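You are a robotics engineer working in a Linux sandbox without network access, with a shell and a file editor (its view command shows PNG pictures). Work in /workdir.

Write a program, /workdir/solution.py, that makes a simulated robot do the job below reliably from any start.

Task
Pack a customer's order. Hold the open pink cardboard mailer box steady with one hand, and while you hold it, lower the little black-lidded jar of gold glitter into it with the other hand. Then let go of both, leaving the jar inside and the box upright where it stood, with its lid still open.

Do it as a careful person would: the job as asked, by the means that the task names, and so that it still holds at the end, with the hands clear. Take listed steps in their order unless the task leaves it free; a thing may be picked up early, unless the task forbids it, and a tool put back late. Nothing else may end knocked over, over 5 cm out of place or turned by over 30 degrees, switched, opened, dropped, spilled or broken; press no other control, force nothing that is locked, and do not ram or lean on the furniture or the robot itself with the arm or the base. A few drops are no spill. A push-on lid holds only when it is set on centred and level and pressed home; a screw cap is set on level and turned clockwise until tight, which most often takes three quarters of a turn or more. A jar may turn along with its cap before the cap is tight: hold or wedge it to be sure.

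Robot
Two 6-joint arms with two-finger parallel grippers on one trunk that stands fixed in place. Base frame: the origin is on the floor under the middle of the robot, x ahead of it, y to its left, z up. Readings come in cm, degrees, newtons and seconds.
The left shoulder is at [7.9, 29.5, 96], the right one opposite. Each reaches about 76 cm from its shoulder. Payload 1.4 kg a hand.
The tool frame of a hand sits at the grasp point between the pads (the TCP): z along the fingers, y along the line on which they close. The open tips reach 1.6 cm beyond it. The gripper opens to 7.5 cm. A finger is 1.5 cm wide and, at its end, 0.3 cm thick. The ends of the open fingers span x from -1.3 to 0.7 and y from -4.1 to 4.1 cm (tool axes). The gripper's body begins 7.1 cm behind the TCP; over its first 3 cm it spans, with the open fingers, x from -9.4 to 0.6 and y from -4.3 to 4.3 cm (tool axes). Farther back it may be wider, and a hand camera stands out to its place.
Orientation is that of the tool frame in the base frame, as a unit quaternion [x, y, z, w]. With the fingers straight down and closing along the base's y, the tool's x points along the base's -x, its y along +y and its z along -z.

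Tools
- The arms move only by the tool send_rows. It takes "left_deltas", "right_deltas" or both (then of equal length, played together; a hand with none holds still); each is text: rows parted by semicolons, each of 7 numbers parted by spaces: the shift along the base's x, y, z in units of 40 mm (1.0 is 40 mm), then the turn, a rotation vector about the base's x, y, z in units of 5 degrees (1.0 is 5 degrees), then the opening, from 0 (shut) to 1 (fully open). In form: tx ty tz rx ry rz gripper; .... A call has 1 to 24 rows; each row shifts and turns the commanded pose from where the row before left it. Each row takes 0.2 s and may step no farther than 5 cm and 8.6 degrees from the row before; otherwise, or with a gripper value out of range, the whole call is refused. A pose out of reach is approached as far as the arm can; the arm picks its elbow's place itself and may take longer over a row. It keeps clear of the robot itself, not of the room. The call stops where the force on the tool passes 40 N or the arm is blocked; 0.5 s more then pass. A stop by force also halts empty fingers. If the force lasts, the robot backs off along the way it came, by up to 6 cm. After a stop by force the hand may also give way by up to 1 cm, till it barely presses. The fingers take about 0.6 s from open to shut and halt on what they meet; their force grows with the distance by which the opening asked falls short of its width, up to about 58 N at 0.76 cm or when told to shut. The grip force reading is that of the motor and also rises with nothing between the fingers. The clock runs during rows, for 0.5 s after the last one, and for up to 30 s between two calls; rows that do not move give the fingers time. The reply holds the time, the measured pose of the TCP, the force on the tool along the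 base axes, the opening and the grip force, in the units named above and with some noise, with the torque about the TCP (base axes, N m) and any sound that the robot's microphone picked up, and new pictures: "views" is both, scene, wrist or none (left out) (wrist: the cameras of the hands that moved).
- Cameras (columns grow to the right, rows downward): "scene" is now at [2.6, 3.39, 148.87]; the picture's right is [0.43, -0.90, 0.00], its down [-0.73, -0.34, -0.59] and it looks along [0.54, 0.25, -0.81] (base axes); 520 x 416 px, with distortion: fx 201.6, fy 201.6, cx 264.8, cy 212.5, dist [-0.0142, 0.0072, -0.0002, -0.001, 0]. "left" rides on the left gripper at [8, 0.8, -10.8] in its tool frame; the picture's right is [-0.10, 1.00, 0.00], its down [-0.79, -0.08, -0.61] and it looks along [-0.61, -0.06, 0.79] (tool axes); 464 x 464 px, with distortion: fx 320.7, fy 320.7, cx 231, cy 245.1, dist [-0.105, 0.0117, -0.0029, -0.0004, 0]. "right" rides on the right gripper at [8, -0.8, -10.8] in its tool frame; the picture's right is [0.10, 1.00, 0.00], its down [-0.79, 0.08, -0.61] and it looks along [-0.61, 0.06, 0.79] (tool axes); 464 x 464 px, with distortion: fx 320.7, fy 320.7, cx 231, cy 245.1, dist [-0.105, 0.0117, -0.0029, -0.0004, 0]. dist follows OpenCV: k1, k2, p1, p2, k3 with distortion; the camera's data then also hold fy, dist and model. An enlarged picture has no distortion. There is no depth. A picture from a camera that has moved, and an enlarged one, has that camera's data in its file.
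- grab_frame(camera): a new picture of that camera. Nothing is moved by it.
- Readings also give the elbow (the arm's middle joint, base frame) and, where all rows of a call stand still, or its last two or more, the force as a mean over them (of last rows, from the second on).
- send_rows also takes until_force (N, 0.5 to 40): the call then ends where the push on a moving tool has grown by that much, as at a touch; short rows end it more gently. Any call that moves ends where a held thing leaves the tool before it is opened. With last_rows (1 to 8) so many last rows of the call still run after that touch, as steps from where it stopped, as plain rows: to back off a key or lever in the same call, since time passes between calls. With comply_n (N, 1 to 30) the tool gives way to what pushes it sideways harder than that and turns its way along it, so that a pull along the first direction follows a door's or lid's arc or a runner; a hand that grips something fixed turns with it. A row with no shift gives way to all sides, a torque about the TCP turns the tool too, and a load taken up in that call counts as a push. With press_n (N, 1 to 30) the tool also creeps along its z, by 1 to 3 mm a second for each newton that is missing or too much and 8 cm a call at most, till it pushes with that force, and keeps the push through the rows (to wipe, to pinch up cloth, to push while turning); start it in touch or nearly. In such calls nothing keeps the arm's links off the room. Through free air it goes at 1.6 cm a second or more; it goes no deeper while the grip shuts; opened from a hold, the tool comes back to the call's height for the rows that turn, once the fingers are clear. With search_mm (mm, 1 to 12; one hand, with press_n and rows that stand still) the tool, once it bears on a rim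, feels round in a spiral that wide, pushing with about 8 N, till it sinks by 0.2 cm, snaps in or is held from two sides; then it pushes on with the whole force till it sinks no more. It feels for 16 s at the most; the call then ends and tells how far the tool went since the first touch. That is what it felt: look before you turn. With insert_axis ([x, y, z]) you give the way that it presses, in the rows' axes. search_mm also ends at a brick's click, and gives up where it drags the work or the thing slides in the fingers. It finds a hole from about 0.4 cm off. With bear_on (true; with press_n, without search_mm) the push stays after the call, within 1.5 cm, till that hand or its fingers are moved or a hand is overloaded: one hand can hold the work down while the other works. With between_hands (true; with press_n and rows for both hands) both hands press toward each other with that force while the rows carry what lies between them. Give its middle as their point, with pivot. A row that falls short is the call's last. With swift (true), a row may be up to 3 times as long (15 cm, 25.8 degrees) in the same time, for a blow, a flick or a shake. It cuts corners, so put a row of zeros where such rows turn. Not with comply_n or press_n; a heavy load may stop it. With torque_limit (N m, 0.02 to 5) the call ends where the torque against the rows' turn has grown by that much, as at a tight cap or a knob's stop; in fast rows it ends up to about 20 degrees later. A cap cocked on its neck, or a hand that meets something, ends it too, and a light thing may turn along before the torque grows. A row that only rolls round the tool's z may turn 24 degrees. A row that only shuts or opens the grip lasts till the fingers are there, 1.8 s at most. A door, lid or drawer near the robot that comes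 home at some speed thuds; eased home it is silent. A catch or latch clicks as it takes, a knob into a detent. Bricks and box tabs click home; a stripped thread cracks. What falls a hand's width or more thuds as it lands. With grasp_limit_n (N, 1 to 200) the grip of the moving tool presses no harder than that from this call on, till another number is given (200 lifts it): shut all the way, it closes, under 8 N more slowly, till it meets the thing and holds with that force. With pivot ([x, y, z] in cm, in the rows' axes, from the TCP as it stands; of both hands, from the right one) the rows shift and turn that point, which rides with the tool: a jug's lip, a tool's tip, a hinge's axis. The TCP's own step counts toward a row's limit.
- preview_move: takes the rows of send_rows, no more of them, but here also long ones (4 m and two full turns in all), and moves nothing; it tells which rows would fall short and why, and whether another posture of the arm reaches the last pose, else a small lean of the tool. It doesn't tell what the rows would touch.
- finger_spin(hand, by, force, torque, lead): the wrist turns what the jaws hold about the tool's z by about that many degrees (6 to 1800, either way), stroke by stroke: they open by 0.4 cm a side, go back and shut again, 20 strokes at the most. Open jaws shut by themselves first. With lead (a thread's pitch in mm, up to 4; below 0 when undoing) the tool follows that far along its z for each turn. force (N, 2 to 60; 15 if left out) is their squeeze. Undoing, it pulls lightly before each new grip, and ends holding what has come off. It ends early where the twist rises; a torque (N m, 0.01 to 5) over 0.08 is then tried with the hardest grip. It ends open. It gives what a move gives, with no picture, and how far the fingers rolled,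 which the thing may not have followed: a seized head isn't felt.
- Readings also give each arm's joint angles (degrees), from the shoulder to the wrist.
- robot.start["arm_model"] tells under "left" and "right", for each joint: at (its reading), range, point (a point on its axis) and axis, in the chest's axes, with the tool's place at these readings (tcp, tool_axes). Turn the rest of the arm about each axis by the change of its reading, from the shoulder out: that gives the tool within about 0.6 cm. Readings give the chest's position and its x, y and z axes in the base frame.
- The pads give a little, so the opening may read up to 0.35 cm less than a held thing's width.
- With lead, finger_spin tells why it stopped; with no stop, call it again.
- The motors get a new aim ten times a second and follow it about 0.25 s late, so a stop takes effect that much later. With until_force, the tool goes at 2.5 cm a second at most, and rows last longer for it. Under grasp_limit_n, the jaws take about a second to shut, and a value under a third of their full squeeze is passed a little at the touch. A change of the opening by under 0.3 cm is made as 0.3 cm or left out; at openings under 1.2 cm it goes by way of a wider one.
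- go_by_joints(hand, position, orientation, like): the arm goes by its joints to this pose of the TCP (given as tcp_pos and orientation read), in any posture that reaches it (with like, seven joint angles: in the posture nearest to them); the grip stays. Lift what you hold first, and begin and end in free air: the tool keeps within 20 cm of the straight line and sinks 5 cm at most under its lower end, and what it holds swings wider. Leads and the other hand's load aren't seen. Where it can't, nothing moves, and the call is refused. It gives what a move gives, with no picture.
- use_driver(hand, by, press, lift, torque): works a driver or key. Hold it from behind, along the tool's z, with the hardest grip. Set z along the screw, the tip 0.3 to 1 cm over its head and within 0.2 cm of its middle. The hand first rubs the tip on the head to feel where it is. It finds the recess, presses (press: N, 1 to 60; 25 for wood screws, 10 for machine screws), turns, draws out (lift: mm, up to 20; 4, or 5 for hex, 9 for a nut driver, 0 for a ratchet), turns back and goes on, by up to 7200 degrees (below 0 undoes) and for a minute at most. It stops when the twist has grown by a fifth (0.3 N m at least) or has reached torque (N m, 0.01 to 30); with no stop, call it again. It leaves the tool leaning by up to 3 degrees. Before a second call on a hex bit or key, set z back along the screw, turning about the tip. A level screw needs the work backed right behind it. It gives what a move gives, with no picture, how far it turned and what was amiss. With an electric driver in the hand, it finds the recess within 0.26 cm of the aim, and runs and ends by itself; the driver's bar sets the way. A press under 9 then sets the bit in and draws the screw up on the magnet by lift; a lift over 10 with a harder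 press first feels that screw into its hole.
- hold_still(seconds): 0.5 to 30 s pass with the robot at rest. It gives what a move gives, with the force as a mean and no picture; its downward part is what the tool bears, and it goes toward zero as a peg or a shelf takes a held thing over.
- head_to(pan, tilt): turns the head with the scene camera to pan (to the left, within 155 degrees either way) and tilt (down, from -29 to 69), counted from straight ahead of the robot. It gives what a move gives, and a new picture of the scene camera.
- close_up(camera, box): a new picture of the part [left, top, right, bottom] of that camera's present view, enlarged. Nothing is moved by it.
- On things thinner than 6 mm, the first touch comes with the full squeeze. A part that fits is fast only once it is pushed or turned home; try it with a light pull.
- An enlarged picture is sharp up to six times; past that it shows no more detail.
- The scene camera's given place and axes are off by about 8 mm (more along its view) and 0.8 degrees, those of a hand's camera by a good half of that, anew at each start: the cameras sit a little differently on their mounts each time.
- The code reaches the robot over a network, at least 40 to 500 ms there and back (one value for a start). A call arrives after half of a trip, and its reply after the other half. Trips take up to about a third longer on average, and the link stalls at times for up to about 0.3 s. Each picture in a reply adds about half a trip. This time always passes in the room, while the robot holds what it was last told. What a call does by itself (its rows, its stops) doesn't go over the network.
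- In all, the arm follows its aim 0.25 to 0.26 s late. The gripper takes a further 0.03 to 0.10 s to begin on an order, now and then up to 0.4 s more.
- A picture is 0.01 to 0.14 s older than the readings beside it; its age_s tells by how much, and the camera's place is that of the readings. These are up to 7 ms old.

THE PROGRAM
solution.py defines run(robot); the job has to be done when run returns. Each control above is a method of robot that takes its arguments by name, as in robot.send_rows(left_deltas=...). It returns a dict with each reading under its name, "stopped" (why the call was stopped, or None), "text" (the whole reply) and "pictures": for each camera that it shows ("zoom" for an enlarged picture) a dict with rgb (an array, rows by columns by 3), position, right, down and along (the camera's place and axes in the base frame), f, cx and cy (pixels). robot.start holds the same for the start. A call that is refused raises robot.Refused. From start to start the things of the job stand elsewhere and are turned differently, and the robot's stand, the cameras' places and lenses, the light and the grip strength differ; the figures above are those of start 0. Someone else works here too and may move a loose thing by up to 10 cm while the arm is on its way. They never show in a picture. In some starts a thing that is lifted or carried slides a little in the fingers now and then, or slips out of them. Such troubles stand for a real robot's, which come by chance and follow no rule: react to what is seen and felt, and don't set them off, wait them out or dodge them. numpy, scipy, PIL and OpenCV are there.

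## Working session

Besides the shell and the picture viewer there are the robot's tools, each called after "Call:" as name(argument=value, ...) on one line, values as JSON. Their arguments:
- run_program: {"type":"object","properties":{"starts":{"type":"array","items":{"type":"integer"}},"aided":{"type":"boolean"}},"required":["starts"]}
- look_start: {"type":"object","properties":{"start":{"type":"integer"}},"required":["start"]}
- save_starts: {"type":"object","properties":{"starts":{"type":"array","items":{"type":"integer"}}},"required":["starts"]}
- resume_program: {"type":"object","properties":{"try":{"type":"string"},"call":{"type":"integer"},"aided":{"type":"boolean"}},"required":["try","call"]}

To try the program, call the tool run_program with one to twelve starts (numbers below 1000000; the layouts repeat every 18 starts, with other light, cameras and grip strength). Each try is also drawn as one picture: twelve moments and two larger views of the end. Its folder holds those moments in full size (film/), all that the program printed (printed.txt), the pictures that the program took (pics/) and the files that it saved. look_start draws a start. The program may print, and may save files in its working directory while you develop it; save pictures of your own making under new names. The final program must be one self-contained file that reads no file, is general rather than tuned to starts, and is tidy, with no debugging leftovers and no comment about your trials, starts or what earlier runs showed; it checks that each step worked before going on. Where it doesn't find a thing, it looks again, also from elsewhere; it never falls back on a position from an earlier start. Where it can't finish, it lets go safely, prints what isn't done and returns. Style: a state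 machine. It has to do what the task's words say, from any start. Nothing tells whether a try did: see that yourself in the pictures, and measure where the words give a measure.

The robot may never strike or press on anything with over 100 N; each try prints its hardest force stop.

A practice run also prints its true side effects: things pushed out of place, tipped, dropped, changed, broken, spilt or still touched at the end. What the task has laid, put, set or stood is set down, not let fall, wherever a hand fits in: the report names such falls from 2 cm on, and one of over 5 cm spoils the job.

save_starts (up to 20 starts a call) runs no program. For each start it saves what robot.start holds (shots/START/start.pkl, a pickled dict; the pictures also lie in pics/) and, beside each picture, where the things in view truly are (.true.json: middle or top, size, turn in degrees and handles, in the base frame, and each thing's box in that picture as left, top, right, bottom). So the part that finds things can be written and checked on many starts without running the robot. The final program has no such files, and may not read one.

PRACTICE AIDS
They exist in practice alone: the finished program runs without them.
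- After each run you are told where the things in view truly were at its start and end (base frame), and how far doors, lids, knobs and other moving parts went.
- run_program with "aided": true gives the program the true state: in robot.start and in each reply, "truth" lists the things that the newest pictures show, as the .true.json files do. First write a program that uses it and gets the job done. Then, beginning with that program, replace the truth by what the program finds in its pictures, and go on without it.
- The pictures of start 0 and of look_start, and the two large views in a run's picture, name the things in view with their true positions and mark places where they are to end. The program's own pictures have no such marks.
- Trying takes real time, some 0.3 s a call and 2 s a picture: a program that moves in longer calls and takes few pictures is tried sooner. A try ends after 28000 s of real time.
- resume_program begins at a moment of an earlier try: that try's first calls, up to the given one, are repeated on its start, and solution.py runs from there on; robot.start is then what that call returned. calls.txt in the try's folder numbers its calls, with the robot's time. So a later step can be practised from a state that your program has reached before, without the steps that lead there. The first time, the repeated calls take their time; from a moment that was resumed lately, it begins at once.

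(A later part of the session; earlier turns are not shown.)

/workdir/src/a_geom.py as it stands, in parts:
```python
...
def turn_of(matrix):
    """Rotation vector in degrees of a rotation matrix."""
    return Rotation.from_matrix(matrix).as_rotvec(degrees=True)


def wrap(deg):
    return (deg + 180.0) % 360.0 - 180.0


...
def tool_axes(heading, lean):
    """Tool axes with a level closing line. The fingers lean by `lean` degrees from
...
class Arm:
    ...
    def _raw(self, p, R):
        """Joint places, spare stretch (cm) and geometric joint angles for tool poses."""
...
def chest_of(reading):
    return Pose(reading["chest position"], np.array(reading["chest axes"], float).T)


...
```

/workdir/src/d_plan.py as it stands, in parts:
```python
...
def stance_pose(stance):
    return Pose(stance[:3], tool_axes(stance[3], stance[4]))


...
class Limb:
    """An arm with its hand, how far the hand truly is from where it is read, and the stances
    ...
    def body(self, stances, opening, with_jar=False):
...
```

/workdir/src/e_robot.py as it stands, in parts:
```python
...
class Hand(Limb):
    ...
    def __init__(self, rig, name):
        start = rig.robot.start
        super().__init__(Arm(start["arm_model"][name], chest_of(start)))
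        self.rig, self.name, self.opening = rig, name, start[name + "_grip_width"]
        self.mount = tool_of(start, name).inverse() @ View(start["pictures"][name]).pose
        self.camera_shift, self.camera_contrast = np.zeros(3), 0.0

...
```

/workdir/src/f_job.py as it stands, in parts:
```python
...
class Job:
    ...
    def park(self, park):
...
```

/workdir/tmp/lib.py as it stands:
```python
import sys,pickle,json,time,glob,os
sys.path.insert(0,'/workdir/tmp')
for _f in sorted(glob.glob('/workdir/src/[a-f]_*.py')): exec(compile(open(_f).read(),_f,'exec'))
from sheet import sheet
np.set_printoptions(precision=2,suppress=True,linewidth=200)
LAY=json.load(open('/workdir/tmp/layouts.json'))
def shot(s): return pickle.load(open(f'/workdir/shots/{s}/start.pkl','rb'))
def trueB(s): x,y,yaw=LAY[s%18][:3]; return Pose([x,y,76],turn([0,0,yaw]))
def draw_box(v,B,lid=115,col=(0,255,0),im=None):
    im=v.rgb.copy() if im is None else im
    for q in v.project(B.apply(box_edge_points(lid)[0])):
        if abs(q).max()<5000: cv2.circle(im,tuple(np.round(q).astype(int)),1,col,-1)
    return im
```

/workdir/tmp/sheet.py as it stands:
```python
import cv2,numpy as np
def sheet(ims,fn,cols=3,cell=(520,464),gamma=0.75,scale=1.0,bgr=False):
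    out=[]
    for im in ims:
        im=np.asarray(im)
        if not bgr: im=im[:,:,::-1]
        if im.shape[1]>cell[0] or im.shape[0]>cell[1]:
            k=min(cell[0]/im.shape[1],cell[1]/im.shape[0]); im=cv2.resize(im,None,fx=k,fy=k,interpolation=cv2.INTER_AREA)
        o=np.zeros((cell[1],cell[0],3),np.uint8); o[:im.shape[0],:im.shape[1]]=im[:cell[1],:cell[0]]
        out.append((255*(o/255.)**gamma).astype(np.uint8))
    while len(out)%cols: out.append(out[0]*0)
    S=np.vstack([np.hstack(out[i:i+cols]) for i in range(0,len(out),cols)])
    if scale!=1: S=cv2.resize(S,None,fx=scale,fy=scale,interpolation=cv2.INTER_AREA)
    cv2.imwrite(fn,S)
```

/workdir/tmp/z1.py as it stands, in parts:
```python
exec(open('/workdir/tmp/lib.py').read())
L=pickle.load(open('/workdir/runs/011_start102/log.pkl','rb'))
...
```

```bash
cd /workdir && cat > solution.py <<'E'
def run(robot):
    def go(rows, **k):
        r = robot.send_rows(right_deltas=rows, views="wrist", **k)
        t = {t["name"]: t for t in r.get("truth") or []}.get("glitter jar")
        print(rows[:40], k, r["right_tcp_pos"], r["right_grip_width"], r["right_grasp_force"], t and (t["centre"], t["tilt"]))
    for f in (7.5, 10, 14, 18, 25, 40):
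        go("0 0 0 0 0 0 0", grasp_limit_n=f)
        go("0 0 0 0 0 0 1")
E
```

```text
(no output)
```

Call:
resume_program(try="011_start102", call=26, aided=true)

```text
start 102: the program ran to its end; ended at 74 s after 12 calls; force stops 0; side effects: mailer is still touched; picture: runs/015_start102/film.png
truly, at the start (base frame, cm): mailer box middle [37.4, 3.3, 78.0], turned 6.0 degrees; glitter jar middle [49.0, -8.0, 77.6], turned -90.0 degrees; mailer lid middle [29.4, 2.5, 85.9], turned to 115.0 degrees (shut 0.0, open 115.0); lid middle [49.0, -8.0, 79.1], turned -90.0 degrees; kitchen scale tare button middle [62.4, 10.5, 77.9], slid to -0.0 (shut 0.0, open 0.2)
truly, at the end (base frame, cm): mailer box middle [37.4, 3.1, 78.0], turned 6.0 degrees; glitter jar middle [49.0, -8.0, 77.6], turned -91.0 degrees; lid middle [49.0, -8.0, 79.1], turned -91.0 degrees; mailer lid middle [29.4, 2.2, 85.9], turned to 115.0 degrees (shut 0.0, open 115.0); kitchen scale tare button middle [62.4, 10.5, 77.9], slid to -0.0 (shut 0.0, open 0.2); mixing tub middle [71.0, -25.0, 79.9], turned -76.0 degrees; kitchen scale middle [71.0, 16.0, 76.9], turned -90.0 degrees; blue pouch zip middle [71.7, -35.9, 76.8], turned to -0.0 degrees (shut 0.0, open 70.0); work towel middle [77.8, -30.0, 76.3], its own corners [[58.8, 0.1, 76.3], [58.8, -59.9, 76.3], [96.9, -60.0, 76.3], [96.8, 0.0, 76.3]], 100% lying open; pigment pouch middle [68.9, -39.0, 76.8], turned -42.0 degrees
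truly, parts that move: mailer lid turns from 0 (shut) to 115 (open) degrees: 115 at the start, 115 to 115 on the way, 115 at the end; kitchen scale tare button slides from 0 (shut) to 2 (open) mm: -0 at the start, -0 to -0 on the way, -0 at the end; blue pouch zip turns from 0 (shut) to 70 (open) degrees: -0 at the start, -0 to -0 on the way, -0 at the end
0 0 0 0 0 0 0 {'grasp_limit_n': 7.5} [49.12, -8.63, 78.15] 4.05 7.5 ([48.9, -8.0, 77.6], 0)
0 0 0 0 0 0 1 {} [49.13, -8.63, 78.16] 7.5 0.1 ([48.9, -8.0, 77.6], 0)
0 0 0 0 0 0 0 {'grasp_limit_n': 10} [49.15, -8.63, 78.17] 4.05 7.2 ([48.9, -8.0, 77.6], 0)
0 0 0 0 0 0 1 {} [49.15, -8.64, 78.17] 7.46 0.0 ([48.9, -8.0, 77.6], 0)
0 0 0 0 0 0 0 {'grasp_limit_n': 14} [49.16, -8.64, 78.17] 4.05 9.8 ([48.9, -8.0, 77.6], 0)
0 0 0 0 0 0 1 {} [49.17, -8.64, 78.17] 7.5 0.0 ([48.9, -8.0, 77.6], 0)
0 0 0 0 0 0 0 {'grasp_limit_n': 18} [49.17, -8.65, 78.16] 4.04 15.1 ([48.9, -8.0, 77.6], 0)
0 0 0 0 0 0 1 {} [49.17, -8.66, 78.16] 7.5 0.1 ([48.9, -8.0, 77.6], 0)
0 0 0 0 0 0 0 {'grasp_limit_n': 25} [49.17, -8.64, 78.15] 4.0 22.6 ([48.9, -8.0, 77.6], 0)
0 0 0 0 0 0 1 {} [49.18, -8.64, 78.16] 7.5 0.0 ([49.0, -8.0, 77.6], 0)
0 0 0 0 0 0 0 {'grasp_limit_n': 40} [49.17, -8.5, 78.18] 4.0 38.7 ([49.0, -8.0, 77.6], 1)
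0 0 0 0 0 0 1 {} [49.29, -8.53, 78.22] 7.5 0.1 ([49.0, -8.0, 77.6], 0)
```

```bash
cd /workdir && cat > solution.py <<'E'
def run(robot):
    def go(rows, **k):
        r = robot.send_rows(right_deltas=rows, views="wrist", **k)
        t = {t["name"]: t for t in r.get("truth") or []}.get("glitter jar")
        print(rows[:40], k, r["right_tcp_pos"], r["right_grip_width"], r["right_grasp_force"], r["right_wrist_force"], t and (t["centre"], t["tilt"]))
    # stuck jar, standing in the box: hard regrip then fast opening, and so on
    go("0 0 0 0 0 0 .707")
    go("0 0 0 0 0 0 0", grasp_limit_n=7.5)
    go("0 0 0 0 0 0 .707")
    go("0 0 0 0 0 0 0", grasp_limit_n=200)
    go("0 0 0 0 0 0 .707")
    go("0 0 0 0 0 1.5 .707; 0 0 0 0 0 -1.5 .707; 0 0 0 0 0 -1.5 .707; 0 0 0 0 0 1.5 .707")
    go("0 0 -.1 0 0 0 .707;"*5+"0 0 0 0 0 0 .707")
    go("0 0 -.1 0 0 0 .707;"*5+"0 0 0 0 0 0 .707")
    go("0 0 .2 0 0 0 .707;"*9+"0 0 0 0 0 0 .707")
E
```

```text
(no output)
```

Call:
resume_program(try="011_start102", call=37, aided=true)

```text
start 102: the program ran to its end; ended at 79 s after 9 calls; force stops 0; side effects: mailer is still touched; picture: runs/016_start102/film.png
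truly, at the start (base frame, cm): mailer box middle [37.4, 3.3, 78.0], turned 6.0 degrees; glitter jar middle [49.0, -8.0, 77.6], turned -90.0 degrees; mailer lid middle [29.4, 2.5, 85.9], turned to 115.0 degrees (shut 0.0, open 115.0); lid middle [49.0, -8.0, 79.1], turned -90.0 degrees; kitchen scale tare button middle [62.4, 10.5, 77.9], slid to -0.0 (shut 0.0, open 0.2)
truly, at the end (base frame, cm): mailer box middle [37.4, 3.3, 78.0], turned 7.0 degrees; glitter jar middle [37.5, 0.5, 78.0], turned -104.0 degrees; lid middle [37.5, 0.5, 79.5], turned -104.0 degrees; mailer lid middle [29.4, 2.3, 85.9], turned to 115.0 degrees (shut 0.0, open 115.0); kitchen scale middle [71.0, 16.0, 76.9], turned -90.0 degrees; plastic spoon middle [71.3, -21.9, 80.5], turned -137.0 degrees; mixing tub middle [71.0, -25.0, 79.9], turned -76.0 degrees
truly, parts that move: mailer lid turns from 0 (shut) to 115 (open) degrees: 115 at the start, 115 to 115 on the way, 115 at the end; kitchen scale tare button slides from 0 (shut) to 2 (open) mm: -0 at the start, -0 to -0 on the way, -0 at the end
0 0 0 0 0 0 .707 {} [37.85, -0.41, 78.56] 5.31 0.3 [-0.9, -0.5, 2.2] ([37.2, 0.0, 78.0], 1)
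0 0 0 0 0 0 0 {'grasp_limit_n': 7.5} [37.86, -0.32, 78.55] 4.04 9.7 [0.2, 0.2, 1.6] ([37.9, 0.1, 78.0], 1)
0 0 0 0 0 0 .707 {} [37.9, -0.33, 78.56] 5.34 0.2 [-2.1, -2.3, 2.3] ([37.2, 0.0, 78.0], 1)
0 0 0 0 0 0 0 {'grasp_limit_n': 200} [37.9, -0.3, 78.55] 3.98 49.9 [-0.9, -1.4, 3.4] ([37.9, 0.2, 78.0], 1)
0 0 0 0 0 0 .707 {} [37.98, -0.24, 78.58] 5.28 0.1 [0.1, 1.2, 1.8] ([37.4, 0.2, 78.0], 1)
0 0 0 0 0 1.5 .707; 0 0 0 0 0 -1.5 .707; {} [37.89, -0.16, 78.58] 5.28 0.1 [-4.7, -2.1, 2.3] ([37.2, 0.2, 78.0], 1)
0 0 -.1 0 0 0 .707;0 0 -.1 0 0 0 .707;0  {} [37.93, 0.08, 78.01] 5.29 0.4 [-4.1, -3.5, 9.7] ([37.5, 0.4, 78.0], 0)
0 0 -.1 0 0 0 .707;0 0 -.1 0 0 0 .707;0  {} [38.01, 0.2, 77.84] 5.26 0.1 [-6.5, -9.5, 19.7] ([37.5, 0.5, 78.0], 0)
0 0 .2 0 0 0 .707;0 0 .2 0 0 0 .707;0 0  {} [37.22, -0.66, 80.4] 5.28 0.1 [0.5, -0.5, -2.2] ([37.5, 0.5, 78.0], 0)
```

```bash
cd /workdir && cat > solution.py <<'E'
import numpy as np
def run(robot):
    rng = np.random.default_rng(1)
    S = dict(r=robot.start)
    def go(rows, views="none", **k):
        r = S["r"] = robot.send_rows(right_deltas=rows, views=views, **k)
        t = {t["name"]: t for t in r.get("truth") or []}.get("glitter jar")
        return t and np.array(t["centre"])
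    jar = go("0 0 0 0 0 0 1", "wrist"); off = np.array(S["r"]["right_tcp_pos"]) - jar
    out = {}
    for i in range(90):
        f = (25, 7.5, 14)[i % 3]
        want = jar + off + rng.uniform(-1, 1, 3) * [.4, .4, .4]
        for _ in range(2):
            d = (want - S["r"]["right_tcp_pos"]) / 4
            go("%f %f %f 0 0 0 1; 0 0 0 0 0 0 1" % tuple(d))
        rel = np.array(S["r"]["right_tcp_pos"]) - jar - off
        go("0 0 0 0 0 0 0", grasp_limit_n=f)
        if f < 20: go("0 0 0 0 0 0 0", grasp_limit_n=20)
        w = S["r"]["right_grip_width"]
        new = go("0 0 0 0 0 0 1", "wrist")
        stuck = np.linalg.norm(new - jar) > 1.1
        out.setdefault(f, []).append(int(stuck))
        if stuck:
            print(i, f, "stuck", rel.round(2), w, (new - jar).round(1))
            go("0 0 0 0 0 0 .707")
            go("0 0 -.1 0 0 0 .707;" * 8 + "0 0 0 0 0 0 .707")
            a = go("0 0 .2 0 0 0 .707;" * 4 + "0 0 0 0 0 0 .707", "wrist")
            new = go("0 0 0 0 0 0 1", "wrist")
            print("   after push", (new - a).round(1))
        jar = new
    print({f: (sum(v), len(v)) for f, v in out.items()})
E
```

```text
(no output)
```

Call:
resume_program(try="011_start102", call=26, aided=true)

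```text
start 102: the program ran to its end; ended at 712 s after 429 calls; force stops 2, the hardest at 40 N; side effects: mailer is still touched; picture: runs/017_start102/film.png
truly, at the start (base frame, cm): mailer box middle [37.4, 3.3, 78.0], turned 6.0 degrees; glitter jar middle [49.0, -8.0, 77.6], turned -90.0 degrees; mailer lid middle [29.4, 2.5, 85.9], turned to 115.0 degrees (shut 0.0, open 115.0); lid middle [49.0, -8.0, 79.1], turned -90.0 degrees; kitchen scale tare button middle [62.4, 10.5, 77.9], slid to -0.0 (shut 0.0, open 0.2)
truly, at the end (base frame, cm): mailer box middle [37.3, 3.1, 78.0], turned 6.0 degrees; glitter jar middle [45.5, -8.7, 77.6], turned -92.0 degrees; lid middle [45.5, -8.7, 79.1], turned -92.0 degrees; mailer lid middle [29.3, 2.2, 85.9], turned to 115.0 degrees (shut 0.0, open 115.0); plastic spoon middle [71.3, -21.9, 80.5], turned -137.0 degrees; mixing tub middle [71.0, -25.0, 79.9], turned -76.0 degrees; kitchen scale middle [71.0, 16.0, 76.9], turned -90.0 degrees; work towel middle [77.8, -30.0, 76.3], its own corners [[58.8, 0.1, 76.3], [58.8, -59.9, 76.3], [96.9, -60.0, 76.3], [96.8, 0.0, 76.3]], 100% lying open
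truly, parts that move: mailer lid turns from 0 (shut) to 115 (open) degrees: 115 at the start, 115 to 115 on the way, 115 at the end; kitchen scale tare button slides from 0 (shut) to 2 (open) mm: -0 at the start, -0 to -0 on the way, -0 at the end
56 14 stuck [-0.35  0.4   0.14] 4.0 [-1.8 -0.5  0. ]
   after push [0. 0. 0.]
65 14 stuck [-0.64 -0.19 -0.44] 4.09 [-1.2 -0.5  0. ]
   after push [0. 0. 0.]
{25: (0, 30), 7.5: (0, 30), 14: (2, 30)}
```

```bash
cd /workdir && sed -n '/^PLAN_ALL/,/^SURVEY/p' runs/011_start29/trace.txt | cut -c1-250 | head -75
```

```text
PLAN_ALL 7s truth box [48.1, 16.4, 78.0] -140.0/0 jar [54.0, -3.0, 77.6]/0
  plan 0.86 left hold [ 5.33 -4.8   3.5 ] [-49.27  55.  ] pick [52.49 -2.68 78.44 70.   40.  ] place [-1.    2.6   2.65] [70. 40.]
HOLD_BOX 7s truth box [48.1, 16.4, 78.0] -140.0/0 jar [54.0, -3.0, 77.6]/0
  route gap 4.0 to [ 37.71  18.65  85.35 -49.27  55.  ]
  #6 16.8s l n=15 d=[ 13.61 -25.28 -14.69] r=[-11.6 -42.9 -73.4]  -> [39.32 18.88 85.22] w=5.60 g=0 F=[-3. -0.  1.] 
  fit l True ov 0.98 ed 109 db 0.06 d [-0.    0.37 -0.51] [ 0.2  1.8 -0.4] bias [-1.61  0.06  0.12] [-2.9  0.5 -3.5] cam [-0.03  0.64  0.35] 0.83 at [ 4.95 -7.79  8.74]
  #8 18.6s l n=5 d=[ 1.6  -2.52 -1.2 ] r=[ 0.2 -1.9 -0.1]  -> [40.93 16.29 84.13] w=5.60 g=0 F=[-2.  2.  1.] 
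  fit l True ov 0.99 ed 80 db 0.23 d [-0.04  0.31  0.11] [ 0.5  0.3 -0.4] bias [-1.61  0.43 -0.39] [-1.9  1.8 -4.3] cam [-0.03  0.64  0.35] 0.83 at [ 5.26 -5.06  7.77]
  #10 19.9s l n=3 d=[ 0.03 -0.25 -0.22] r=[-0.4 -0.1  1.3]  -> [41.52 15.97 84.33] w=5.60 g=0 F=[0. 0. 2.] 
  #11 21.0s l n=3 d=[-0.56  0.07 -0.42] r=[0.3 1.  0.1]  -> [40.95 16.02 83.81] w=5.60 g=0 F=[1. 1. 1.] 
  #12 23.0s l n=7 d=[ 0.01  0.02 -3.9 ] r=[-0.2  0.1 -0.1]  -> [40.94 15.99 79.95] w=5.60 g=0 F=[ 1. -0.  3.] 
  fit l True ov 0.99 ed 71 db 0.05 d [ 0.25 -0.41 -0.12] [-0.1 -0.7  0.7] bias [-1.65  0.75 -0.28] [-1.6  2.4 -4.1] cam [-0.03  0.64  0.35] 0.83 at [ 5.5  -4.35  3.44]
  #14 24.3s l n=3 d=[-0.23  0.46  0.08] r=[-0.1  0.3 -0.9]  -> [40.67 16.43 79.79] w=5.60 g=0 F=[ 0. -0.  2.] 
  #15 28.3s l n=1 d=[0. 0. 0.] r=[0. 0. 0.] {'grasp_limit_n': 10} -> [40.62 16.42 79.78] w=0.24 g=24 F=[ 1. -1.  0.] 
  fit l True ov 0.98 ed 69 db 0.06 d [ 0.17  0.03 -0.01] [-0.2  0.2  0.2] bias [-1.4   0.34 -0.4 ] [-2.4  1.9 -4.1] cam [-0.03  0.64  0.35] 0.83 at [ 5.32 -4.8   3.29]
SIGHT_BOX 28s truth box [47.9, 16.2, 78.0] -140.0/0 jar [54.0, -3.0, 77.6]/0
  route gap 3.7 to [46.3   8.06 93.97 70.   40.  ]
  #17 33.3s r n=21 d=[21.17 52.33 -6.14] r=[ 15.7 -26.4  85.2]  -> [47.25  8.14 94.39] w=7.50 g=0 F=[-6. -5. -2.] 
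  fit r True ov 0.99 ed 108 db 0.33 d [-0.05  0.57 -0.26] [-0.9  2.2  0.7] bias [-0.72 -0.36  0.04] [ 1.   1.5 -5.1] cam [-0.13  0.34  0.42] 0.84 at [ 5.31  6.44 17.96]
PLAN_PACKING 33s truth box [47.9, 16.1, 78.0] -141.0/0 jar [54.0, -3.0, 77.6]/0
  plan 0.37 left hold [ 5.27 -4.75  3.25] [-49.05  55.14] pick [52.49 -2.68 78.44 70.   35.  ] place [-1.    2.6   2.65] [70. 35.]
PICK_JAR 33s truth box [47.9, 16.1, 78.0] -141.0/0 jar [54.0, -3.0, 77.6]/0
  route gap 4.1 to [51.9 -4.3 84.9 70.  35. ]
  #19 36.3s r n=8 d=[  5.42 -12.65  -9.27] r=[-4.5 -0.3 -0.4]  -> [52.77 -4.32 85.38] w=7.50 g=0 F=[-2. -0.  1.] 
  jar True [52.74 -2.89 76.01] from [52.49 -2.68 76.14] sh 1.00 dk 1.39 g 0.59 db 0.15
  #21 38.5s r n=6 d=[ 0.74  1.22 -2.84] r=[ 0.1  0.1 -0.2]  -> [53.22 -3.36 82.24] w=7.50 g=0 F=[-6. -3.  1.] 
  #22 39.6s r n=3 d=[0.29 0.26 0.29] r=[ 0.3 -0.6 -0.5]  -> [53.54 -2.99 82.49] w=7.50 g=0 F=[-3. -2.  0.] 
  jar True [52.71 -2.59 76.21] from [52.74 -2.89 76.14] sh 1.00 dk 1.21 g 0.61 db 0.13
  #24 41.9s r n=7 d=[-0.06  0.19 -3.88] r=[-0.2  0.1  0.2]  -> [53.93 -2.72 79.15] w=7.50 g=0 F=[ 0. -0.  2.] 
  #25 43.1s r n=3 d=[-0.45 -0.08 -0.54] r=[-0.6  0.7  0.2]  -> [53.64 -2.7  78.59] w=7.50 g=0 F=[-2. -0.  1.] 
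  #26 45.2s r n=1 d=[0. 0. 0.] r=[0. 0. 0.] {'grasp_limit_n': 25} -> [53.55 -2.7  78.5 ] w=4.02 g=22 F=[-4. -1.  2.] 
CARRY_JAR 45s truth box [47.9, 16.1, 78.0] -141.0/0 jar [54.1, -3.1, 77.6]/1
  #28 47.1s r n=6 d=[0.  0.  5.6] r=[0. 0. 0.]  -> [52.89 -3.03 82.11] w=4.02 g=22 F=[ 0.  0. -2.] 
  route gap 1.3 to [48.77 15.25 83.93 70.   35.  ]
  #30 51.5s r n=15 d=[-3.35 18.07  1.99] r=[ 1. -2.  0.]  -> [49.96 15.1  84.64] w=4.02 g=22 F=[ 7.  7. -2.] 
LOWER_JAR 52s truth box [47.9, 16.1, 78.0] -141.0/0 jar [50.5, 14.5, 83.3]/2
  fit l True ov 0.98 ed 69 db 0.06 d [-0.01  0.02 -0.  ] [-0.2  0.1  0.2] bias [-1.4   0.34 -0.4 ] [-2.4  1.9 -4.1] cam [-0.03  0.64  0.35] 0.83 at [ 5.33 -4.84  3.29]
  fit r True ov 0.98 ed 85 db 0.08 d [-0.22 -0.54 -0.64] [ 0.4 -0.1  0.9] bias [-0.77  0.21 -0.17] [-0.7  3.2 -4.5] cam [-0.13  0.34  0.42] 0.84 at [-0.7   3.12  7.48]
  #33 52.5s r n=3 d=[-0.2   0.48  0.19] r=[-0.6  0.9 -1.1]  -> [49.9  15.4  85.89] w=4.02 g=22 F=[-7. -7.  0.] 
     ! right hand out of reach, approached as far as the arm can: row 1 (row 1: the arm is stretched; short by 0.3 cm and 1.0 degrees)
  #34 53.5s r n=4 d=[-0.14  0.18 -1.06] r=[-1.2  1.4 -0.7]  -> [49.62 15.41 85.17] w=4.02 g=22 F=[ 0.  1. -0.] 
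     ! right hand out of reach, approached as far as the arm can: row 2 (row 2: the arm is stretched; short by 0.5 cm and 1.0 degrees)
  #35 55.2s r n=6 d=[ 0.14  0.17 -3.09] r=[-0.4  0.6 -0.3]  -> [49.76 15.57 82.17] w=4.02 g=22 F=[1. 1. 1.] 
  fit r True ov 0.97 ed 92 db 0.05 d [-0.14 -0.17  0.06] [ 0.2 -0.2 -0.1] bias [-0.99 -0.33 -0.8 ] [-1.2  2.8 -5.2] cam [-0.13  0.34  0.42] 0.84 at [-0.71  2.7   5.24]
  #37 57.0s r n=5 d=[ 0.15  0.19 -2.14] r=[-0.   0.2  0.2]  -> [49.92 15.77 80.28] w=4.02 g=22 F=[ 0. -0.  1.] 
  #38 58.1s r n=3 d=[ 0.   0.  -0.6] r=[0. 0. 0.]  -> [50.01 15.84 79.43] w=4.02 g=22 F=[4. 3. 1.] 
  #39 59.3s r n=3 d=[ 0.   0.  -0.6] r=[0. 0. 0.]  -> [50.13 16.05 79.38] w=4.02 g=22 F=[-4. -4.  2.] 
RELEASE_JAR 59s truth box [47.9, 16.2, 78.0] -141.0/0 jar [50.7, 15.3, 78.0]/2
  #40 60.4s r n=1 d=[0. 0. 0.] r=[0. 0. 0.]  -> [50.13 16.04 79.39] w=5.31 g=0 F=[-3. -3.  1.] 
  #41 62.0s r n=9 d=[0.   0.   5.48] r=[0.1 0.3 0. ]  -> [49.53 15.37 80.39] w=5.31 g=0 F=[ 1.  1. -2.] 
     ! right hand out of reach, approached as far as the arm can: row 5 (row 5: the arm is stretched; short by 0.8 cm and 0.0 degrees)
  TROUBLE the right hand fell short by 4.6 cm
RECOVER 62s truth box [47.9, 16.2, 78.0] -141.0/0 jar [50.7, 15.3, 78.0]/0
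  #42 63.4s r n=8 d=[0.   0.   4.48] r=[-0.3 -0.8  0. ]  -> [49.58 15.49 82.91] w=5.31 g=0 F=[ 0.  1. -2.] 
     ! right hand out of reach, approached as far as the arm can: row 4 (row 4: the arm is stretched; short by 0.8 cm and 0.0 degrees)
  route gap 1.9 to [46.09  8.61 93.62 69.8  33.75]
  #43 67.2s r n=13 d=[-2.35 -6.38 11.46] r=[-0.7  0.5  0.1]  -> [47.16  9.09 95.59] w=5.31 g=0 F=[-6. -5. -2.] 
  #44 68.4s l n=1 d=[0. 0. 0.] r=[0. 0. 0.]  -> [40.53 16.42 79.73] w=5.30 g=0 F=[ 0. -0.  1.] 
  #45 70.8s l n=9 d=[0.  0.  4.8] r=[ 0.2 -0.2  0. ]  -> [40.17 16.54 84.  ] w=5.30 g=0 F=[ 0. -1. -3.] 
  route gap 3.3 to [ 37.52  18.62  85.05 -49.14  54.99]
  #46 71.9s l n=3 d=[-1.25  1.74  1.45] r=[ 0.  -0.9 -0.1]  -> [39.53 18.18 85.85] w=5.30 g=0 F=[ 2. -1. -2.] 
SURVEY 72s truth box [47.9, 16.2, 78.0] -141.0/0 jar [50.7, 15.3, 78.0]/0
PLAN_ALL 81s truth box [47.9, 16.2, 78.0] -141.0/0 jar [50.7, 15.3, 78.0]/0
  plan 1.53 left hold [ 5.05 -7.08  3.5 ] [-86.96  50.  ] pick [49.26 15.57 78.47 30.   40.  ] place [-1.    2.6   2.65] [70. 40.]
HOLD_BOX 81s truth box [47.9, 16.2, 78.0] -141.0/0 jar [50.7, 15.3, 78.0]/0
  route gap 4.2 to [ 37.71  20.86  85.59 -86.96  50.  ]
  #52 92.3s l n=18 d=[ 11.92 -22.95 -14.51] r=[ -18.2  -28.1 -106.5]  -> [39.04 21.02 85.93] w=5.70 g=0 F=[-3. -1. -0.] 
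  fit l True ov 0.98 ed 88 db 0.19 d [-0.44  0.13  0.2 ] [ 0.1  2.  -2.4] bias [-1.4   0.34 -0.4 ] [-2.4  1.9 -4.1] cam [-0.03  0.64  0.35] 0.83 at [ 3.71 -9.8   9.59]
  #54 94.0s l n=5 d=[ 0.63 -2.93 -2.07] r=[-0.9 -1.8  1.3]  -> [40.02 18.   84.23] w=5.70 g=0 F=[-1.  1.  1.] 
  fit l True ov 0.97 ed 74 db 0.13 d [ 0.05  0.   -0.1 ] [-0.1  0.   0.4] bias [-1.83  0.47 -0.2 ] [ 0.7  2.  -4.1] cam [-0.03  0.64  0.35] 0.83 at [ 4.86 -6.81  7.82]
  #56 95.4s l n=3 d=[-0.4   0.08 -0.26] r=[-0.1  0.8  0.3]  -> [39.51 18.04 83.84] w=5.70 g=0 F=[1. 1. 1.] 
  #57 97.3s l n=7 d=[ 0.11  0.04 -3.87] r=[ 0.1 -0.3 -0. ]  -> [39.73 18.07 80.1 ] w=5.70 g=0 F=[0. 0. 1.] 
  fit l True ov 0.97 ed 75 db 0.10 d [-0.08 -0.23  0.03] [ 0.3 -0.1 -0.6] bias [-1.79  0.48 -0.31] [ 0.4  2.  -4.4] cam [-0.03  0.64  0.35] 0.83 at [ 5.24 -6.93  3.67]
  #59 100.8s l n=1 d=[0. 0. 0.] r=[0. 0. 0.] {'grasp_limit_n': 10} -> [39.48 18.02 79.75] w=1.95 g=9 F=[-0.  0. -1.] 
  fit l True ov 0.98 ed 80 db 0.10 d [0.43 0.25 0.  ] [-0.   0.1 -0.2] bias [-1.87  0.25 -0.28] [ 0.8  2.3 -3.9] cam [-0.03  0.64  0.35] 0.83 at [ 5.   -6.97  3.33]
```

```bash
cd /workdir && sed -n '/^RELEASE_JAR/,/^PLAN_ALL/p' runs/011_start105/trace.txt | cut -c1-330 | head -30; for s in 103 108; do echo == $s; grep -B3 -A1 TROUBLE runs/011_start$s/trace.txt | cut -c1-220 | head -24; done
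```

```text
RELEASE_JAR 80s truth box [47.4, 8.6, 78.0] -99.0/0 jar [51.7, 10.7, 78.1]/2
  #45 81.6s r n=1 d=[0. 0. 0.] r=[0. 0. 0.]  -> [51.09 11.36 79.43] w=5.30 g=0 F=[-6. -4.  3.] 
  #46 84.4s r n=10 d=[0.   0.   5.95] r=[0.3 0.8 0. ]  -> [50.5  10.84 82.62] w=5.30 g=0 F=[-2. -1. -2.] 
  route gap 0.6 to [49.85  2.87 91.83 85.06 37.35]
  #47 88.3s r n=12 d=[-0.04 -6.73 10.35] r=[ 1.8 -1.3 15. ]  -> [50.9   3.92 93.49] w=5.30 g=0 F=[-1. -1. -1.] 
  fit r True ov 0.99 ed 76 db 0.21 d [-0.18  0.35  0.41] [ 0.9  1.3 -0.7] bias [-0.61 -1.24 -1.14] [-0.3  5.  -0.9] cam [-0.46 -0.03  0.4 ] 0.92 at [ 4.81  4.52 16.52]
  jar True [50.55 10.68 76.57] from [50.55 10.17 76.58] sh 0.96 dk 1.03 g 0.41 db 0.29
RELEASE_BOX 88s truth box [47.4, 8.6, 78.0] -99.0/0 jar [51.7, 10.7, 78.0]/0
  #50 90.5s l n=1 d=[0. 0. 0.] r=[0. 0. 0.]  -> [42.66  4.13 78.55] w=5.60 g=0 F=[-1.  0.  0.] 
  #51 92.8s l n=8 d=[0.   0.   4.71] r=[ 0. -0.  0.]  -> [42.32  4.43 82.29] w=5.60 g=0 F=[-0.  0. -2.] 
  route gap 2.5 to [38.8   4.41 84.88 -9.58 62.99]
  #52 95.3s l n=4 d=[-2.3   0.14  1.62] r=[-2.2 -8.7  0.1]  -> [40.25  4.41 84.13] w=5.60 g=0 F=[ 3. -2. -2.] 
CHECK 95s truth box [47.4, 8.6, 78.0] -99.0/0 jar [51.7, 10.7, 78.0]/0
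  route gap 3.3 to [ 26. -44. 100. -20.  10.]
  #53 100.4s r n=21 d=[-24.1  -47.08   7.19] r=[  -9.2   24.6 -103.7]  -> [ 26.43 -42.8  101.11] w=7.50 g=0 F=[-0.  1. -2.] 
  route gap 4.5 to [ 26.  44. 100.  20.  10.]
  #54 103.5s l n=21 d=[-13.02  39.76  14.89] r=[ 1.9 51.9 29.6]  -> [28.39 27.07 94.76] w=7.50 g=0 F=[ 3. -1.  2.] 
     ! left hand out of reach, approached as far as the arm can: row 11 (row 11: the arm would meet the robot's body; short by 2.5 cm and 1.0 degrees)
  TROUBLE the left hand fell short by 17.7 cm
RECOVER 104s truth box [47.4, 8.6, 78.0] -99.0/0 jar [51.7, 10.7, 78.0]/0
SURVEY 104s truth box [47.4, 8.6, 78.0] -99.0/0 jar [51.7, 10.7, 78.0]/0
  route gap 5.9 to [ 26.  44. 100.  20.  10.]
  #55 106.1s l n=9 d=[-1.17 17.1   4.27] r=[-3.1 31.1 30.6]  -> [26.68 43.95 98.71] w=7.50 g=0 F=[-1. -2. -1.] 
  scene box (array([47.01,  8.51, 76.25]), np.float64(-98.4), np.float64(115.5), np.float64(0.99), 180)
  jar False [51.51 11.02 76.26] from [51.01 11.01 76.25] sh 0.35 dk 1.05 g 0.52 db 0.13
  jar True [50.95 10.74 76.24] from [51.01 11.01 76.25] sh 0.87 dk 1.15 g 0.49 db 0.13
PLAN_ALL 111s truth box [47.4, 8.6, 78.0] -99.0/0 jar [51.7, 10.7, 78.0]/0
== 103
  #13 24.4s l n=3 d=[-0.45 -0.04 -0.28] r=[0.1 0.4 0.6]  -> [48.17 25.36 78.88] w=5.60 g=0 F=[-0.  0.  1.] 
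  #14 29.4s l n=1 d=[0. 0. 0.] r=[0. 0. 0.] {'grasp_limit_n': 10} -> [47.99 25.32 78.73] w=0.26 g=13 F=[-1. -0.  1.] 
  fit l False ov 0.99 ed 9 db 0.68 d [ 0.14  0.13 -0.08] [0.1 0.1 0.2] bias [ 0.54  1.05 -0.23] [-0.8 -2.1  5.3] cam [0.18 0.22 0.86] 0.86 at [-1.03 -7.95  3.32]
  TROUBLE the box is not between the fingers
RECOVER 29s truth box [45.5, 18.0, 78.0] 170.0/0 jar [49.0, -8.0, 77.6]/0
--
  fit l True ov 1.00 ed 40 db 0.30 d [ 0.02  0.02 -0.02] [-0.3  0.  -0.7] bias [ 0.76  0.95 -0.55] [-0.  -2.   5.5] cam [0.18 0.22 0.86] 0.86 at [ 1.86 -7.83  3.55]
  #30 60.3s l n=1 d=[0. 0. 0.] r=[0. 0. 0.] {'grasp_limit_n': 10} -> [44.86 25.95 78.93] w=0.26 g=14 F=[-4. -0.  1.] 
  fit l False ov 1.00 ed 12 db 0.60 d [-0.    0.01 -0.01] [ 0. -0. -0.] bias [ 0.78  0.97 -0.57] [ 0.4 -2.   6.1] cam [0.18 0.22 0.86] 0.86 at [ 2.01 -7.9   3.3 ]
  TROUBLE the box is not between the fingers
RECOVER 60s truth box [45.5, 17.9, 78.0] 170.0/0 jar [49.0, -8.0, 77.6]/0
--
  #65 126.7s r n=22 d=[-4.74 23.58  0.71] r=[ 0.3 -0.4 -0. ]  -> [43.98 16.03 85.78] w=4.02 g=22 F=[-5. -5.  0.] 
LOWER_JAR 127s truth box [45.5, 18.2, 78.1] 169.0/0 jar [45.5, 14.3, 83.7]/3
  fit l False ov 0.98 ed 15 db 0.39 d [ 0.09 -0.17  0.02] [0.2 0.1 0.2] bias [ 0.3   0.84 -0.07] [-1.2 -2.3  5.7] cam [0.18 0.22 0.86] 0.86 at [ 0.94 -8.16  3.35]
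  TROUBLE the box is not between the fingers
RECOVER 127s truth box [45.5, 18.2, 78.1] 169.0/0 jar [45.5, 14.3, 83.7]/3
--
  #110 215.8s r n=22 d=[-4.53 23.64  1.38] r=[ 0.5 -1.6 -0.2]  -> [43.66 15.88 86.04] w=4.03 g=23 F=[-4. -5. -0.] 
LOWER_JAR 216s truth box [45.3, 17.7, 78.0] 168.0/0 jar [45.2, 14.3, 83.5]/3
  fit l False ov 0.98 ed 13 db 0.40 d [-0.05  0.3   0.04] [-0.   0.1 -0.1] bias [ 0.3   0.9  -0.08] [-1.2 -2.1  5.8] cam [0.18 0.22 0.86] 0.86 at [ 0.92 -8.16  3.63]
  TROUBLE the box is not between the fingers
GIVE_UP 216s truth box [45.3, 17.7, 78.0] 168.0/0 jar [45.2, 14.3, 83.5]/3
== 108
  #30 51.7s r n=20 d=[-10.47  20.24   1.3 ] r=[ 0.6 -1.5 -0.1]  -> [37.98 12.75 84.88] w=3.98 g=23 F=[-4. -4.  0.] 
LOWER_JAR 52s truth box [37.9, 15.2, 78.0] -173.0/0 jar [38.4, 10.9, 83.3]/5
  fit l False ov 0.98 ed 7 db 0.85 d [-0.01 -0.   -0.01] [ 0.2  0.  -0.1] bias [ 0.55 -1.42  0.31] [-2.2 -0.8 -1.7] cam [-0.08 -0.05  0.79] 0.88 at [ 0.97 -8.    3.36]
  TROUBLE the box is not between the fingers
RECOVER 52s truth box [37.9, 15.2, 78.0] -173.0/0 jar [38.4, 10.9, 83.3]/5
--
  fit l True ov 1.00 ed 47 db 0.22 d [-0.   -0.01 -0.02] [ 0.2  0.  -0.2] bias [ 0.62 -1.26  0.26] [-2.1 -0.4 -1.9] cam [-0.08 -0.05  0.79] 0.88 at [-0.73 -7.76  3.28]
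  #56 99.0s l n=1 d=[0. 0. 0.] r=[0. 0. 0.] {'grasp_limit_n': 10} -> [37.85 22.98 78.81] w=0.26 g=14 F=[-2.  0.  1.] 
  fit l False ov 1.00 ed 9 db 0.68 d [ 0.03  0.09 -0.07] [0.1 0.2 0. ] bias [ 0.62 -1.26  0.24] [-2.1 -0.4 -1.6] cam [-0.08 -0.05  0.79] 0.88 at [-0.77 -7.87  3.12]
  TROUBLE the box is not between the fingers
RECOVER 99s truth box [37.9, 15.1, 78.0] -173.0/0 jar [48.7, -7.9, 77.6]/0
```

```bash
cd /workdir && cat src/[a-f]_*.py > solution.py && cat >> solution.py <<'E'

import pickle
def run(robot):
    job = Job(robot); job.park(PARKS[0]); rng = np.random.default_rng(0); out = []
    for i in range(360):
        hand = job.holder if i % 2 == 0 else job.packer; s = 1 if hand.name == "left" else -1
        if i < 260: goal = np.array([rng.uniform(12, 36), s * rng.uniform(-15, 40), rng.uniform(82, 104), rng.uniform(-120, 120), rng.uniform(-30, 60)])
        else: goal = np.array([rng.uniform(55, 75), s * rng.uniform(-30, 30), rng.uniform(78, 95), rng.uniform(-100, 100), rng.uniform(-20, 55)])
        st = np.linspace(hand.stance, goal, 25); ps = [stance_pose(x) for x in st]
        rows = "; ".join(" ".join("%.4f" % v for v in [*(b.p - a.p) / 4, *turn_of(b.R @ a.R.T) / 5, 1]) for a, b in zip(ps, ps[1:]))
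        r = robot.preview_move(**{hand.name + "_deltas": rows})
        out.append((hand.name, st, r["text"]))
        if i < 8: print(list(r), r["text"][:700])
    pickle.dump((out, {k: v for k, v in robot.start.items() if k != "pictures"}), open("prev.pkl", "wb"))
E
```

```text
(no output)
```

Call:
run_program(starts=[0], aided=true)

```text
start 0: the program ran to its end; ended at 53 s after 362 calls; force stops 0; side effects: none; picture: runs/018_start0/film.png
truly, at the start (base frame, cm): mailer box middle [38.0, 14.9, 78.0], turned -172.0 degrees; glitter jar middle [49.0, -8.0, 77.6], turned -90.0 degrees; mailer lid middle [46.0, 16.0, 85.9], turned to 115.0 degrees (shut 0.0, open 115.0); lid middle [49.0, -8.0, 79.1], turned -90.0 degrees; kitchen scale middle [71.0, 16.0, 76.9], turned -90.0 degrees
truly, at the end (base frame, cm): mailer box middle [38.0, 14.9, 78.0], turned -172.0 degrees; glitter jar middle [49.0, -8.0, 77.6], turned -90.0 degrees; mailer lid middle [46.0, 16.0, 85.9], turned to 115.0 degrees (shut 0.0, open 115.0)
truly, parts that move: mailer lid turns from 0 (shut) to 115 (open) degrees: 115 at the start, 115 to 115 on the way, 115 at the end
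['stopped', 'text', 'every row is in reach', 'truth', 'pictures'] every row is in reach
['stopped', 'text', 'every row is in reach', 'truth', 'pictures'] every row is in reach
['stopped', 'text', 'every row is in reach', 'truth', 'pictures'] every row is in reach
['stopped', 'text', 'every row is in reach', 'truth', 'pictures'] every row is in reach
['stopped', 'text', 'left hand would fall short', 'truth', 'pictures'] left hand would fall short: row 22, 23, 24 (row 22: joint 4, 6 at its end (1 is at the shoulder); short by 0.9 cm and 1.0 degrees; no clear posture reaches the last pose from here; it does with the tool turned by [-14.0, 3.0, -5.0] degrees about the base axes)
['stopped', 'text', 'right hand would fall short', 'truth', 'pictures'] right hand would fall short: row 23, 24 (row 23: joint 4 at its end (1 is at the shoulder); short by 0.4 cm and 3.0 degrees; no clear posture reaches the last pose from here; it does with the tool turned by [-9.0, -9.0, -7.0] degrees about the base axes)
['stopped', 'text', 'every row is in reach', 'truth', 'pictures'] every row is in reach
['stopped', 'text', 'every row is in reach', 'truth', 'pictures'] every row is in reach
```

```bash
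cd /workdir && cat > tmp/v1.py <<'E'
exec(open('/workdir/tmp/lib.py').read())
import re
out,start=pickle.load(open('/workdir/runs/018_start0/prev.pkl','rb'))
L={h:Limb(Arm(start['arm_model'][h],chest_of(start))) for h in('left','right')}
print(L['left'].arm.links,L['left'].arm.base,L['left'].arm.offset,L['left'].arm.height,L['left'].arm.range.tolist())
from collections import defaultdict
G=defaultdict(list)
for h,st,text in out:
    m=re.search(r'\(row (\d+): ([^;]*); short by ([\d.]+) cm and ([\d.]+)',text)
    limb=L[h]; b=limb.body(st,7.5); J,spare,raw=limb.arm._raw(st[:,:3],tool_axes(st[:,3],st[:,4]))
    q=limb.arm.at+limb.arm.sign*wrap(raw-limb.arm.zero); qm=np.minimum(q-limb.arm.range[:,0],limb.arm.range[:,1]-q)
    n=len(b.radii)-6
    sh=limb.arm.base
    dbase=(np.hypot(b.centres[:,:n,0]-sh[0],b.centres[:,:n,1]-sh[1])-b.radii[:n]).min(1)
    dtr=(np.hypot(b.centres[...,0],b.centres[...,1])-b.radii).min(1)
    if not m: G['ok'].append((spare.min(),qm.min(),dbase.min(),dtr.min())); continue
    k=int(m[1]); why=re.sub(r'\d.*at its end.*','',m[2])
    G[why].append((spare[k-1],spare[k],qm[k-1].min(),qm[k].min(),dbase[k-1],dbase[k],dtr[k-1],dtr[k],float(m[3]),float(m[4]),*st[k]*[1,1 if h=='left' else -1,1,1 if h=='left' else -1,1]))
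for w,v in G.items():
    v=np.array(v); print(w,len(v))
    if w=='ok': print(np.sort(v,0)[:12])
    else: print(v[:40 if 'body' in w else 10].round(1))
E
python3 tmp/v1.py
```

```text
[26.4  25.22  7.4 ] [ 6.02 29.99 91.89] 1.996121210159357 95.98 [[-148.0, 173.0], [-88.0, 118.0], [2.0, 175.0], [-88.0, 88.0], [2.0, 178.0], [-118.0, 118.0]]
ok 165
[[ 0.07 -1.32  0.04 -0.76]
 [ 0.33 -0.96  0.09 -0.62]
 [ 0.5  -0.92  0.34  1.64]
 [ 0.54 -0.23  0.45  1.9 ]
 [ 1.12 -0.11  1.3   3.2 ]
 [ 2.56  0.26  1.34  4.29]
 [ 2.86  0.59  1.6   4.46]
 [ 3.16  1.21  1.75  6.09]
 [ 3.21  1.81  1.88  6.1 ]
 [ 3.25  2.26  1.96  6.62]
 [ 3.25  2.61  2.29  6.71]
 [ 3.35  2.62  2.41  7.05]]
joint  140
[[  10.1    8.3    1.8   -0.9   25.    26.9    7.2    6.3    0.9    1.    13.8   -3.8   97.    34.1   24.1]
 [  16.5   16.4   -0.2   -2.1   11.7   11.5   24.9   25.     0.4    3.    21.4   40.   103.4  -41.8   27.8]
 [  12.7   11.     1.6   -3.2   21.8   22.9   21.7   20.9    1.3    2.    30.8   13.    97.1   73.2   33.2]
 [   4.9    3.7   -0.2   -2.9   27.2   29.2   18.5   17.8    1.8    5.    30.4    2.   101.2  -95.4    1. ]
 [  10.8   10.     0.1   -0.6   21.5   22.6   21.3   20.8    1.1    1.    27.4   12.   101.8   28.2  -10.5]
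 [  15.2   14.8    0.    -0.5   12.7   13.1   20.3   19.6    0.6    3.    22.2   19.1  103.9 -107.7   11.4]
 [  15.1   14.4    1.    -2.    16.2   16.6   25.6   25.4    0.7    2.    29.    27.4  102.1   80.3   31.3]
 [  16.5   16.2    3.9   -3.2   16.3   17.1   20.2   20.5    0.8    1.    24.     9.3   99.7   81.3   -2.2]
 [  17.    16.3    1.7   -1.6   13.3   13.8   22.1   21.8    0.7    2.    25.3   23.8  101.4   72.7   25. ]
 [  12.9   12.3   -0.4   -0.7   17.2   18.1   14.8   13.9    1.5    1.    20.7   11.6  103.    15.4   -5.4]]
the arm would meet the robot's body 29
[[  30.9   31.8   28.5   26.4    7.5    6.8   24.4   24.1    0.8    3.    17.8   33.8   87.    90.1   -4.1]
 [  28.8   28.7   33.7   33.8   11.5   12.6   10.7    9.2    0.8    0.    15.    13.2   87.1   33.2   -2.3]
 [  28.2   28.6   35.1   34.1   12.5   13.2   16.2   15.3    1.7    2.    18.2   14.2   86.8   47.1  -15.5]
 [  30.6   30.9   22.3   19.1    6.4    5.6   21.    19.9    0.5    1.    18.6   31.3   92.1   56.2   35. ]
 [  27.5   27.2   26.8   28.1    7.6    8.2   11.5    9.2    1.     4.    13.5   19.2   87.4 -103.   -17.8]
 [  26.3   27.2   28.9   29.8    3.     2.4   24.8   24.7    1.1    0.    20.7   34.3   91.3   18.8    7.5]
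 [  32.4   33.5   10.2    5.1    6.2    5.1   23.6   23.4    0.9    6.    18.3   37.8   86.7  -95.6    0.8]
 [  29.7   29.8   31.5   31.1   10.8   11.1   19.3   18.2    0.5    2.    19.9   20.    87.   -99.6    9.1]
 [  32.7   33.4   24.1   22.5    6.8    6.3   22.3   22.4    0.6    2.    18.4   32.4   88.   -41.6   21.1]
 [  23.2   22.5   22.1   22.3    8.3    9.3   17.2   15.5    0.6    2.    15.3   18.1   87.4  -62.   -23.3]
 [  26.7   27.3   32.2   32.7    2.7    2.1   22.2   21.9    0.3    0.    20.8   38.3   93.7   25.2   20.5]
 [  28.6   29.1   17.5   16.8    6.3    5.8   22.7   22.9    0.6    3.    18.8   29.    92.8  -64.7   29.5]
 [  30.6   31.6   29.1   26.7    9.9    9.4   26.    25.9    0.5    2.    19.7   37.8   85.4  -59.7   -5.3]
 [  27.9   28.9   28.5   28.7    1.7    0.9   22.    22.1    1.2    2.    19.8   33.7   94.     2.4   24.3]
 [  34.8   35.5   19.2   17.4    7.     6.4   19.2   18.8    0.8    2.    16.8   36.1   86.4  -14.8   23.8]
 [  31.1   32.3   27.9   25.2    7.8    7.6   23.4   22.8    1.4    3.    19.2   24.9   86.7   74.9   -9.2]
 [  18.    16.6   40.5   40.6   17.4   19.4   12.7   12.2    0.6    1.    18.5    0.8   87.3  -78.5    6.9]
 [  26.7   27.    13.5   14.8   -0.7   -1.4   23.8   22.6    1.1    3.    14.3   25.4   99.   -31.3   40.8]
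 [  25.9   26.5   17.6   18.     0.9    0.3   25.4   25.6    0.4    1.    17.2   28.8   92.9  -11.8   -1. ]
 [  26.5   27.    25.6   26.     0.1   -0.5   24.6   25.2    1.     2.    20.7   29.7   95.7   -4.3   23.4]
 [  29.2   29.7   14.2   13.     2.9    2.6   19.9   20.     0.8    2.    14.    32.2   93.8  -10.9   22.3]
 [  26.4   27.2   26.7   28.3    1.6    2.2   25.9   25.4    1.5    2.    20.9   25.8   93.9   -2.3   17.8]
 [  36.2   37.1   15.9   13.9    4.5    4.4   21.5   20.3    0.4    1.    16.9   22.    87.4  -63.9   35.3]
 [  31.5   32.4   25.    23.8    6.2    5.4   20.4   20.3    0.4    2.    18.5   30.    91.4  -39.3   35. ]
 [  30.8   31.9   28.8   26.2    5.1    4.8   22.5   22.6    0.7    2.    26.7   35.5   92.2   10.2   37.5]
 [  28.5   29.4   34.4   32.2    4.6    4.5   23.1   22.9    0.7    2.    22.    38.5   90.8   43.5   21.2]
 [  30.7   31.2   17.2   13.4    5.6    4.7   15.4   15.5    0.8    3.    16.1   36.9   92.5  -14.    41.2]
 [  30.2   30.4   21.3   19.4    6.1    5.7   18.    16.4    0.9    1.    18.    25.9   91.7   37.9   30.8]
 [  26.3   26.7   28.    29.     5.3    5.1   29.3   29.3    0.6    1.    18.2   32.8   86.5    5.4  -17. ]]
the arm can't take that pose from this posture 20
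[[  0.7  -0.6  24.5  11.7  43.6  45.3  41.   41.8   1.3   1.   62.5  23.   83.7  32.5  22.6]
 [  0.4  -1.   14.8   9.1  39.6  41.4  43.5  44.4   1.8   0.   60.5  29.9  87.9  23.9  16.7]
 [  0.6  -1.9  13.3   6.1  40.1  43.2  29.6  30.2   2.9   1.   50.9  -1.2  88.4   1.1  15.6]
 [  1.1  -0.7  27.2  11.8  40.1  42.5  35.1  36.3   1.4   1.   60.2  10.3  89.3  -6.8  25.4]
 [  1.5   0.   28.7  15.8  38.9  41.1  35.5  37.1   0.4   0.   61.2  15.1  95.   -7.6  30.8]
 [  0.2  -2.1  21.5  11.8  42.5  45.8  31.6  32.1   3.4   4.   58.6  -2.2  93.3 -47.1  34.6]
 [  1.   -0.9  33.   11.8  47.   49.6  43.2  44.5   1.3   2.   65.4  23.   82.9 -57.3  34.4]
 [  1.4  -0.3  30.7  11.8  40.3  42.5  37.8  39.    0.7   0.   61.4  15.4  84.7  -2.7  22.2]
 [  0.8  -0.8  14.2   5.3  40.5  42.6  41.7  42.6   1.2   0.   58.   22.8  83.5  32.8   8.7]
 [  0.4  -1.7  23.9  11.7  44.   47.1  30.1  31.    2.2   4.   54.   -5.2  95.4 -76.7  38.7]]
the arm is stretched 6
[[  0.3  -1.7  24.6  11.7  48.1  50.9  30.8  31.2   3.    2.   62.7  -1.3  88.    5.5  43.7]
 [  1.5  -1.   39.4  11.7  47.5  51.   31.5  32.8   1.5   2.   59.7  -7.3  86.8 -66.6  45.3]
 [  0.2  -2.1  22.2  11.7  52.6  55.5  35.3  35.7   2.7   4.   66.4  -5.6  79.6 -61.5  53.7]
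 [  1.2  -1.2  36.9  11.7  48.1  51.4  34.   35.4   1.6   3.   59.5  -1.7  88.5 -79.8  46. ]
 [ -0.1  -2.   11.8  11.8  45.7  48.3  38.5  38.7   2.9   3.   66.    8.9  83.7 -40.4  33.6]
 [  1.2  -1.   36.3  11.7  48.6  51.3  35.   35.8   1.4   2.   61.6  -1.3  78.5 -70.6  41.1]]
```

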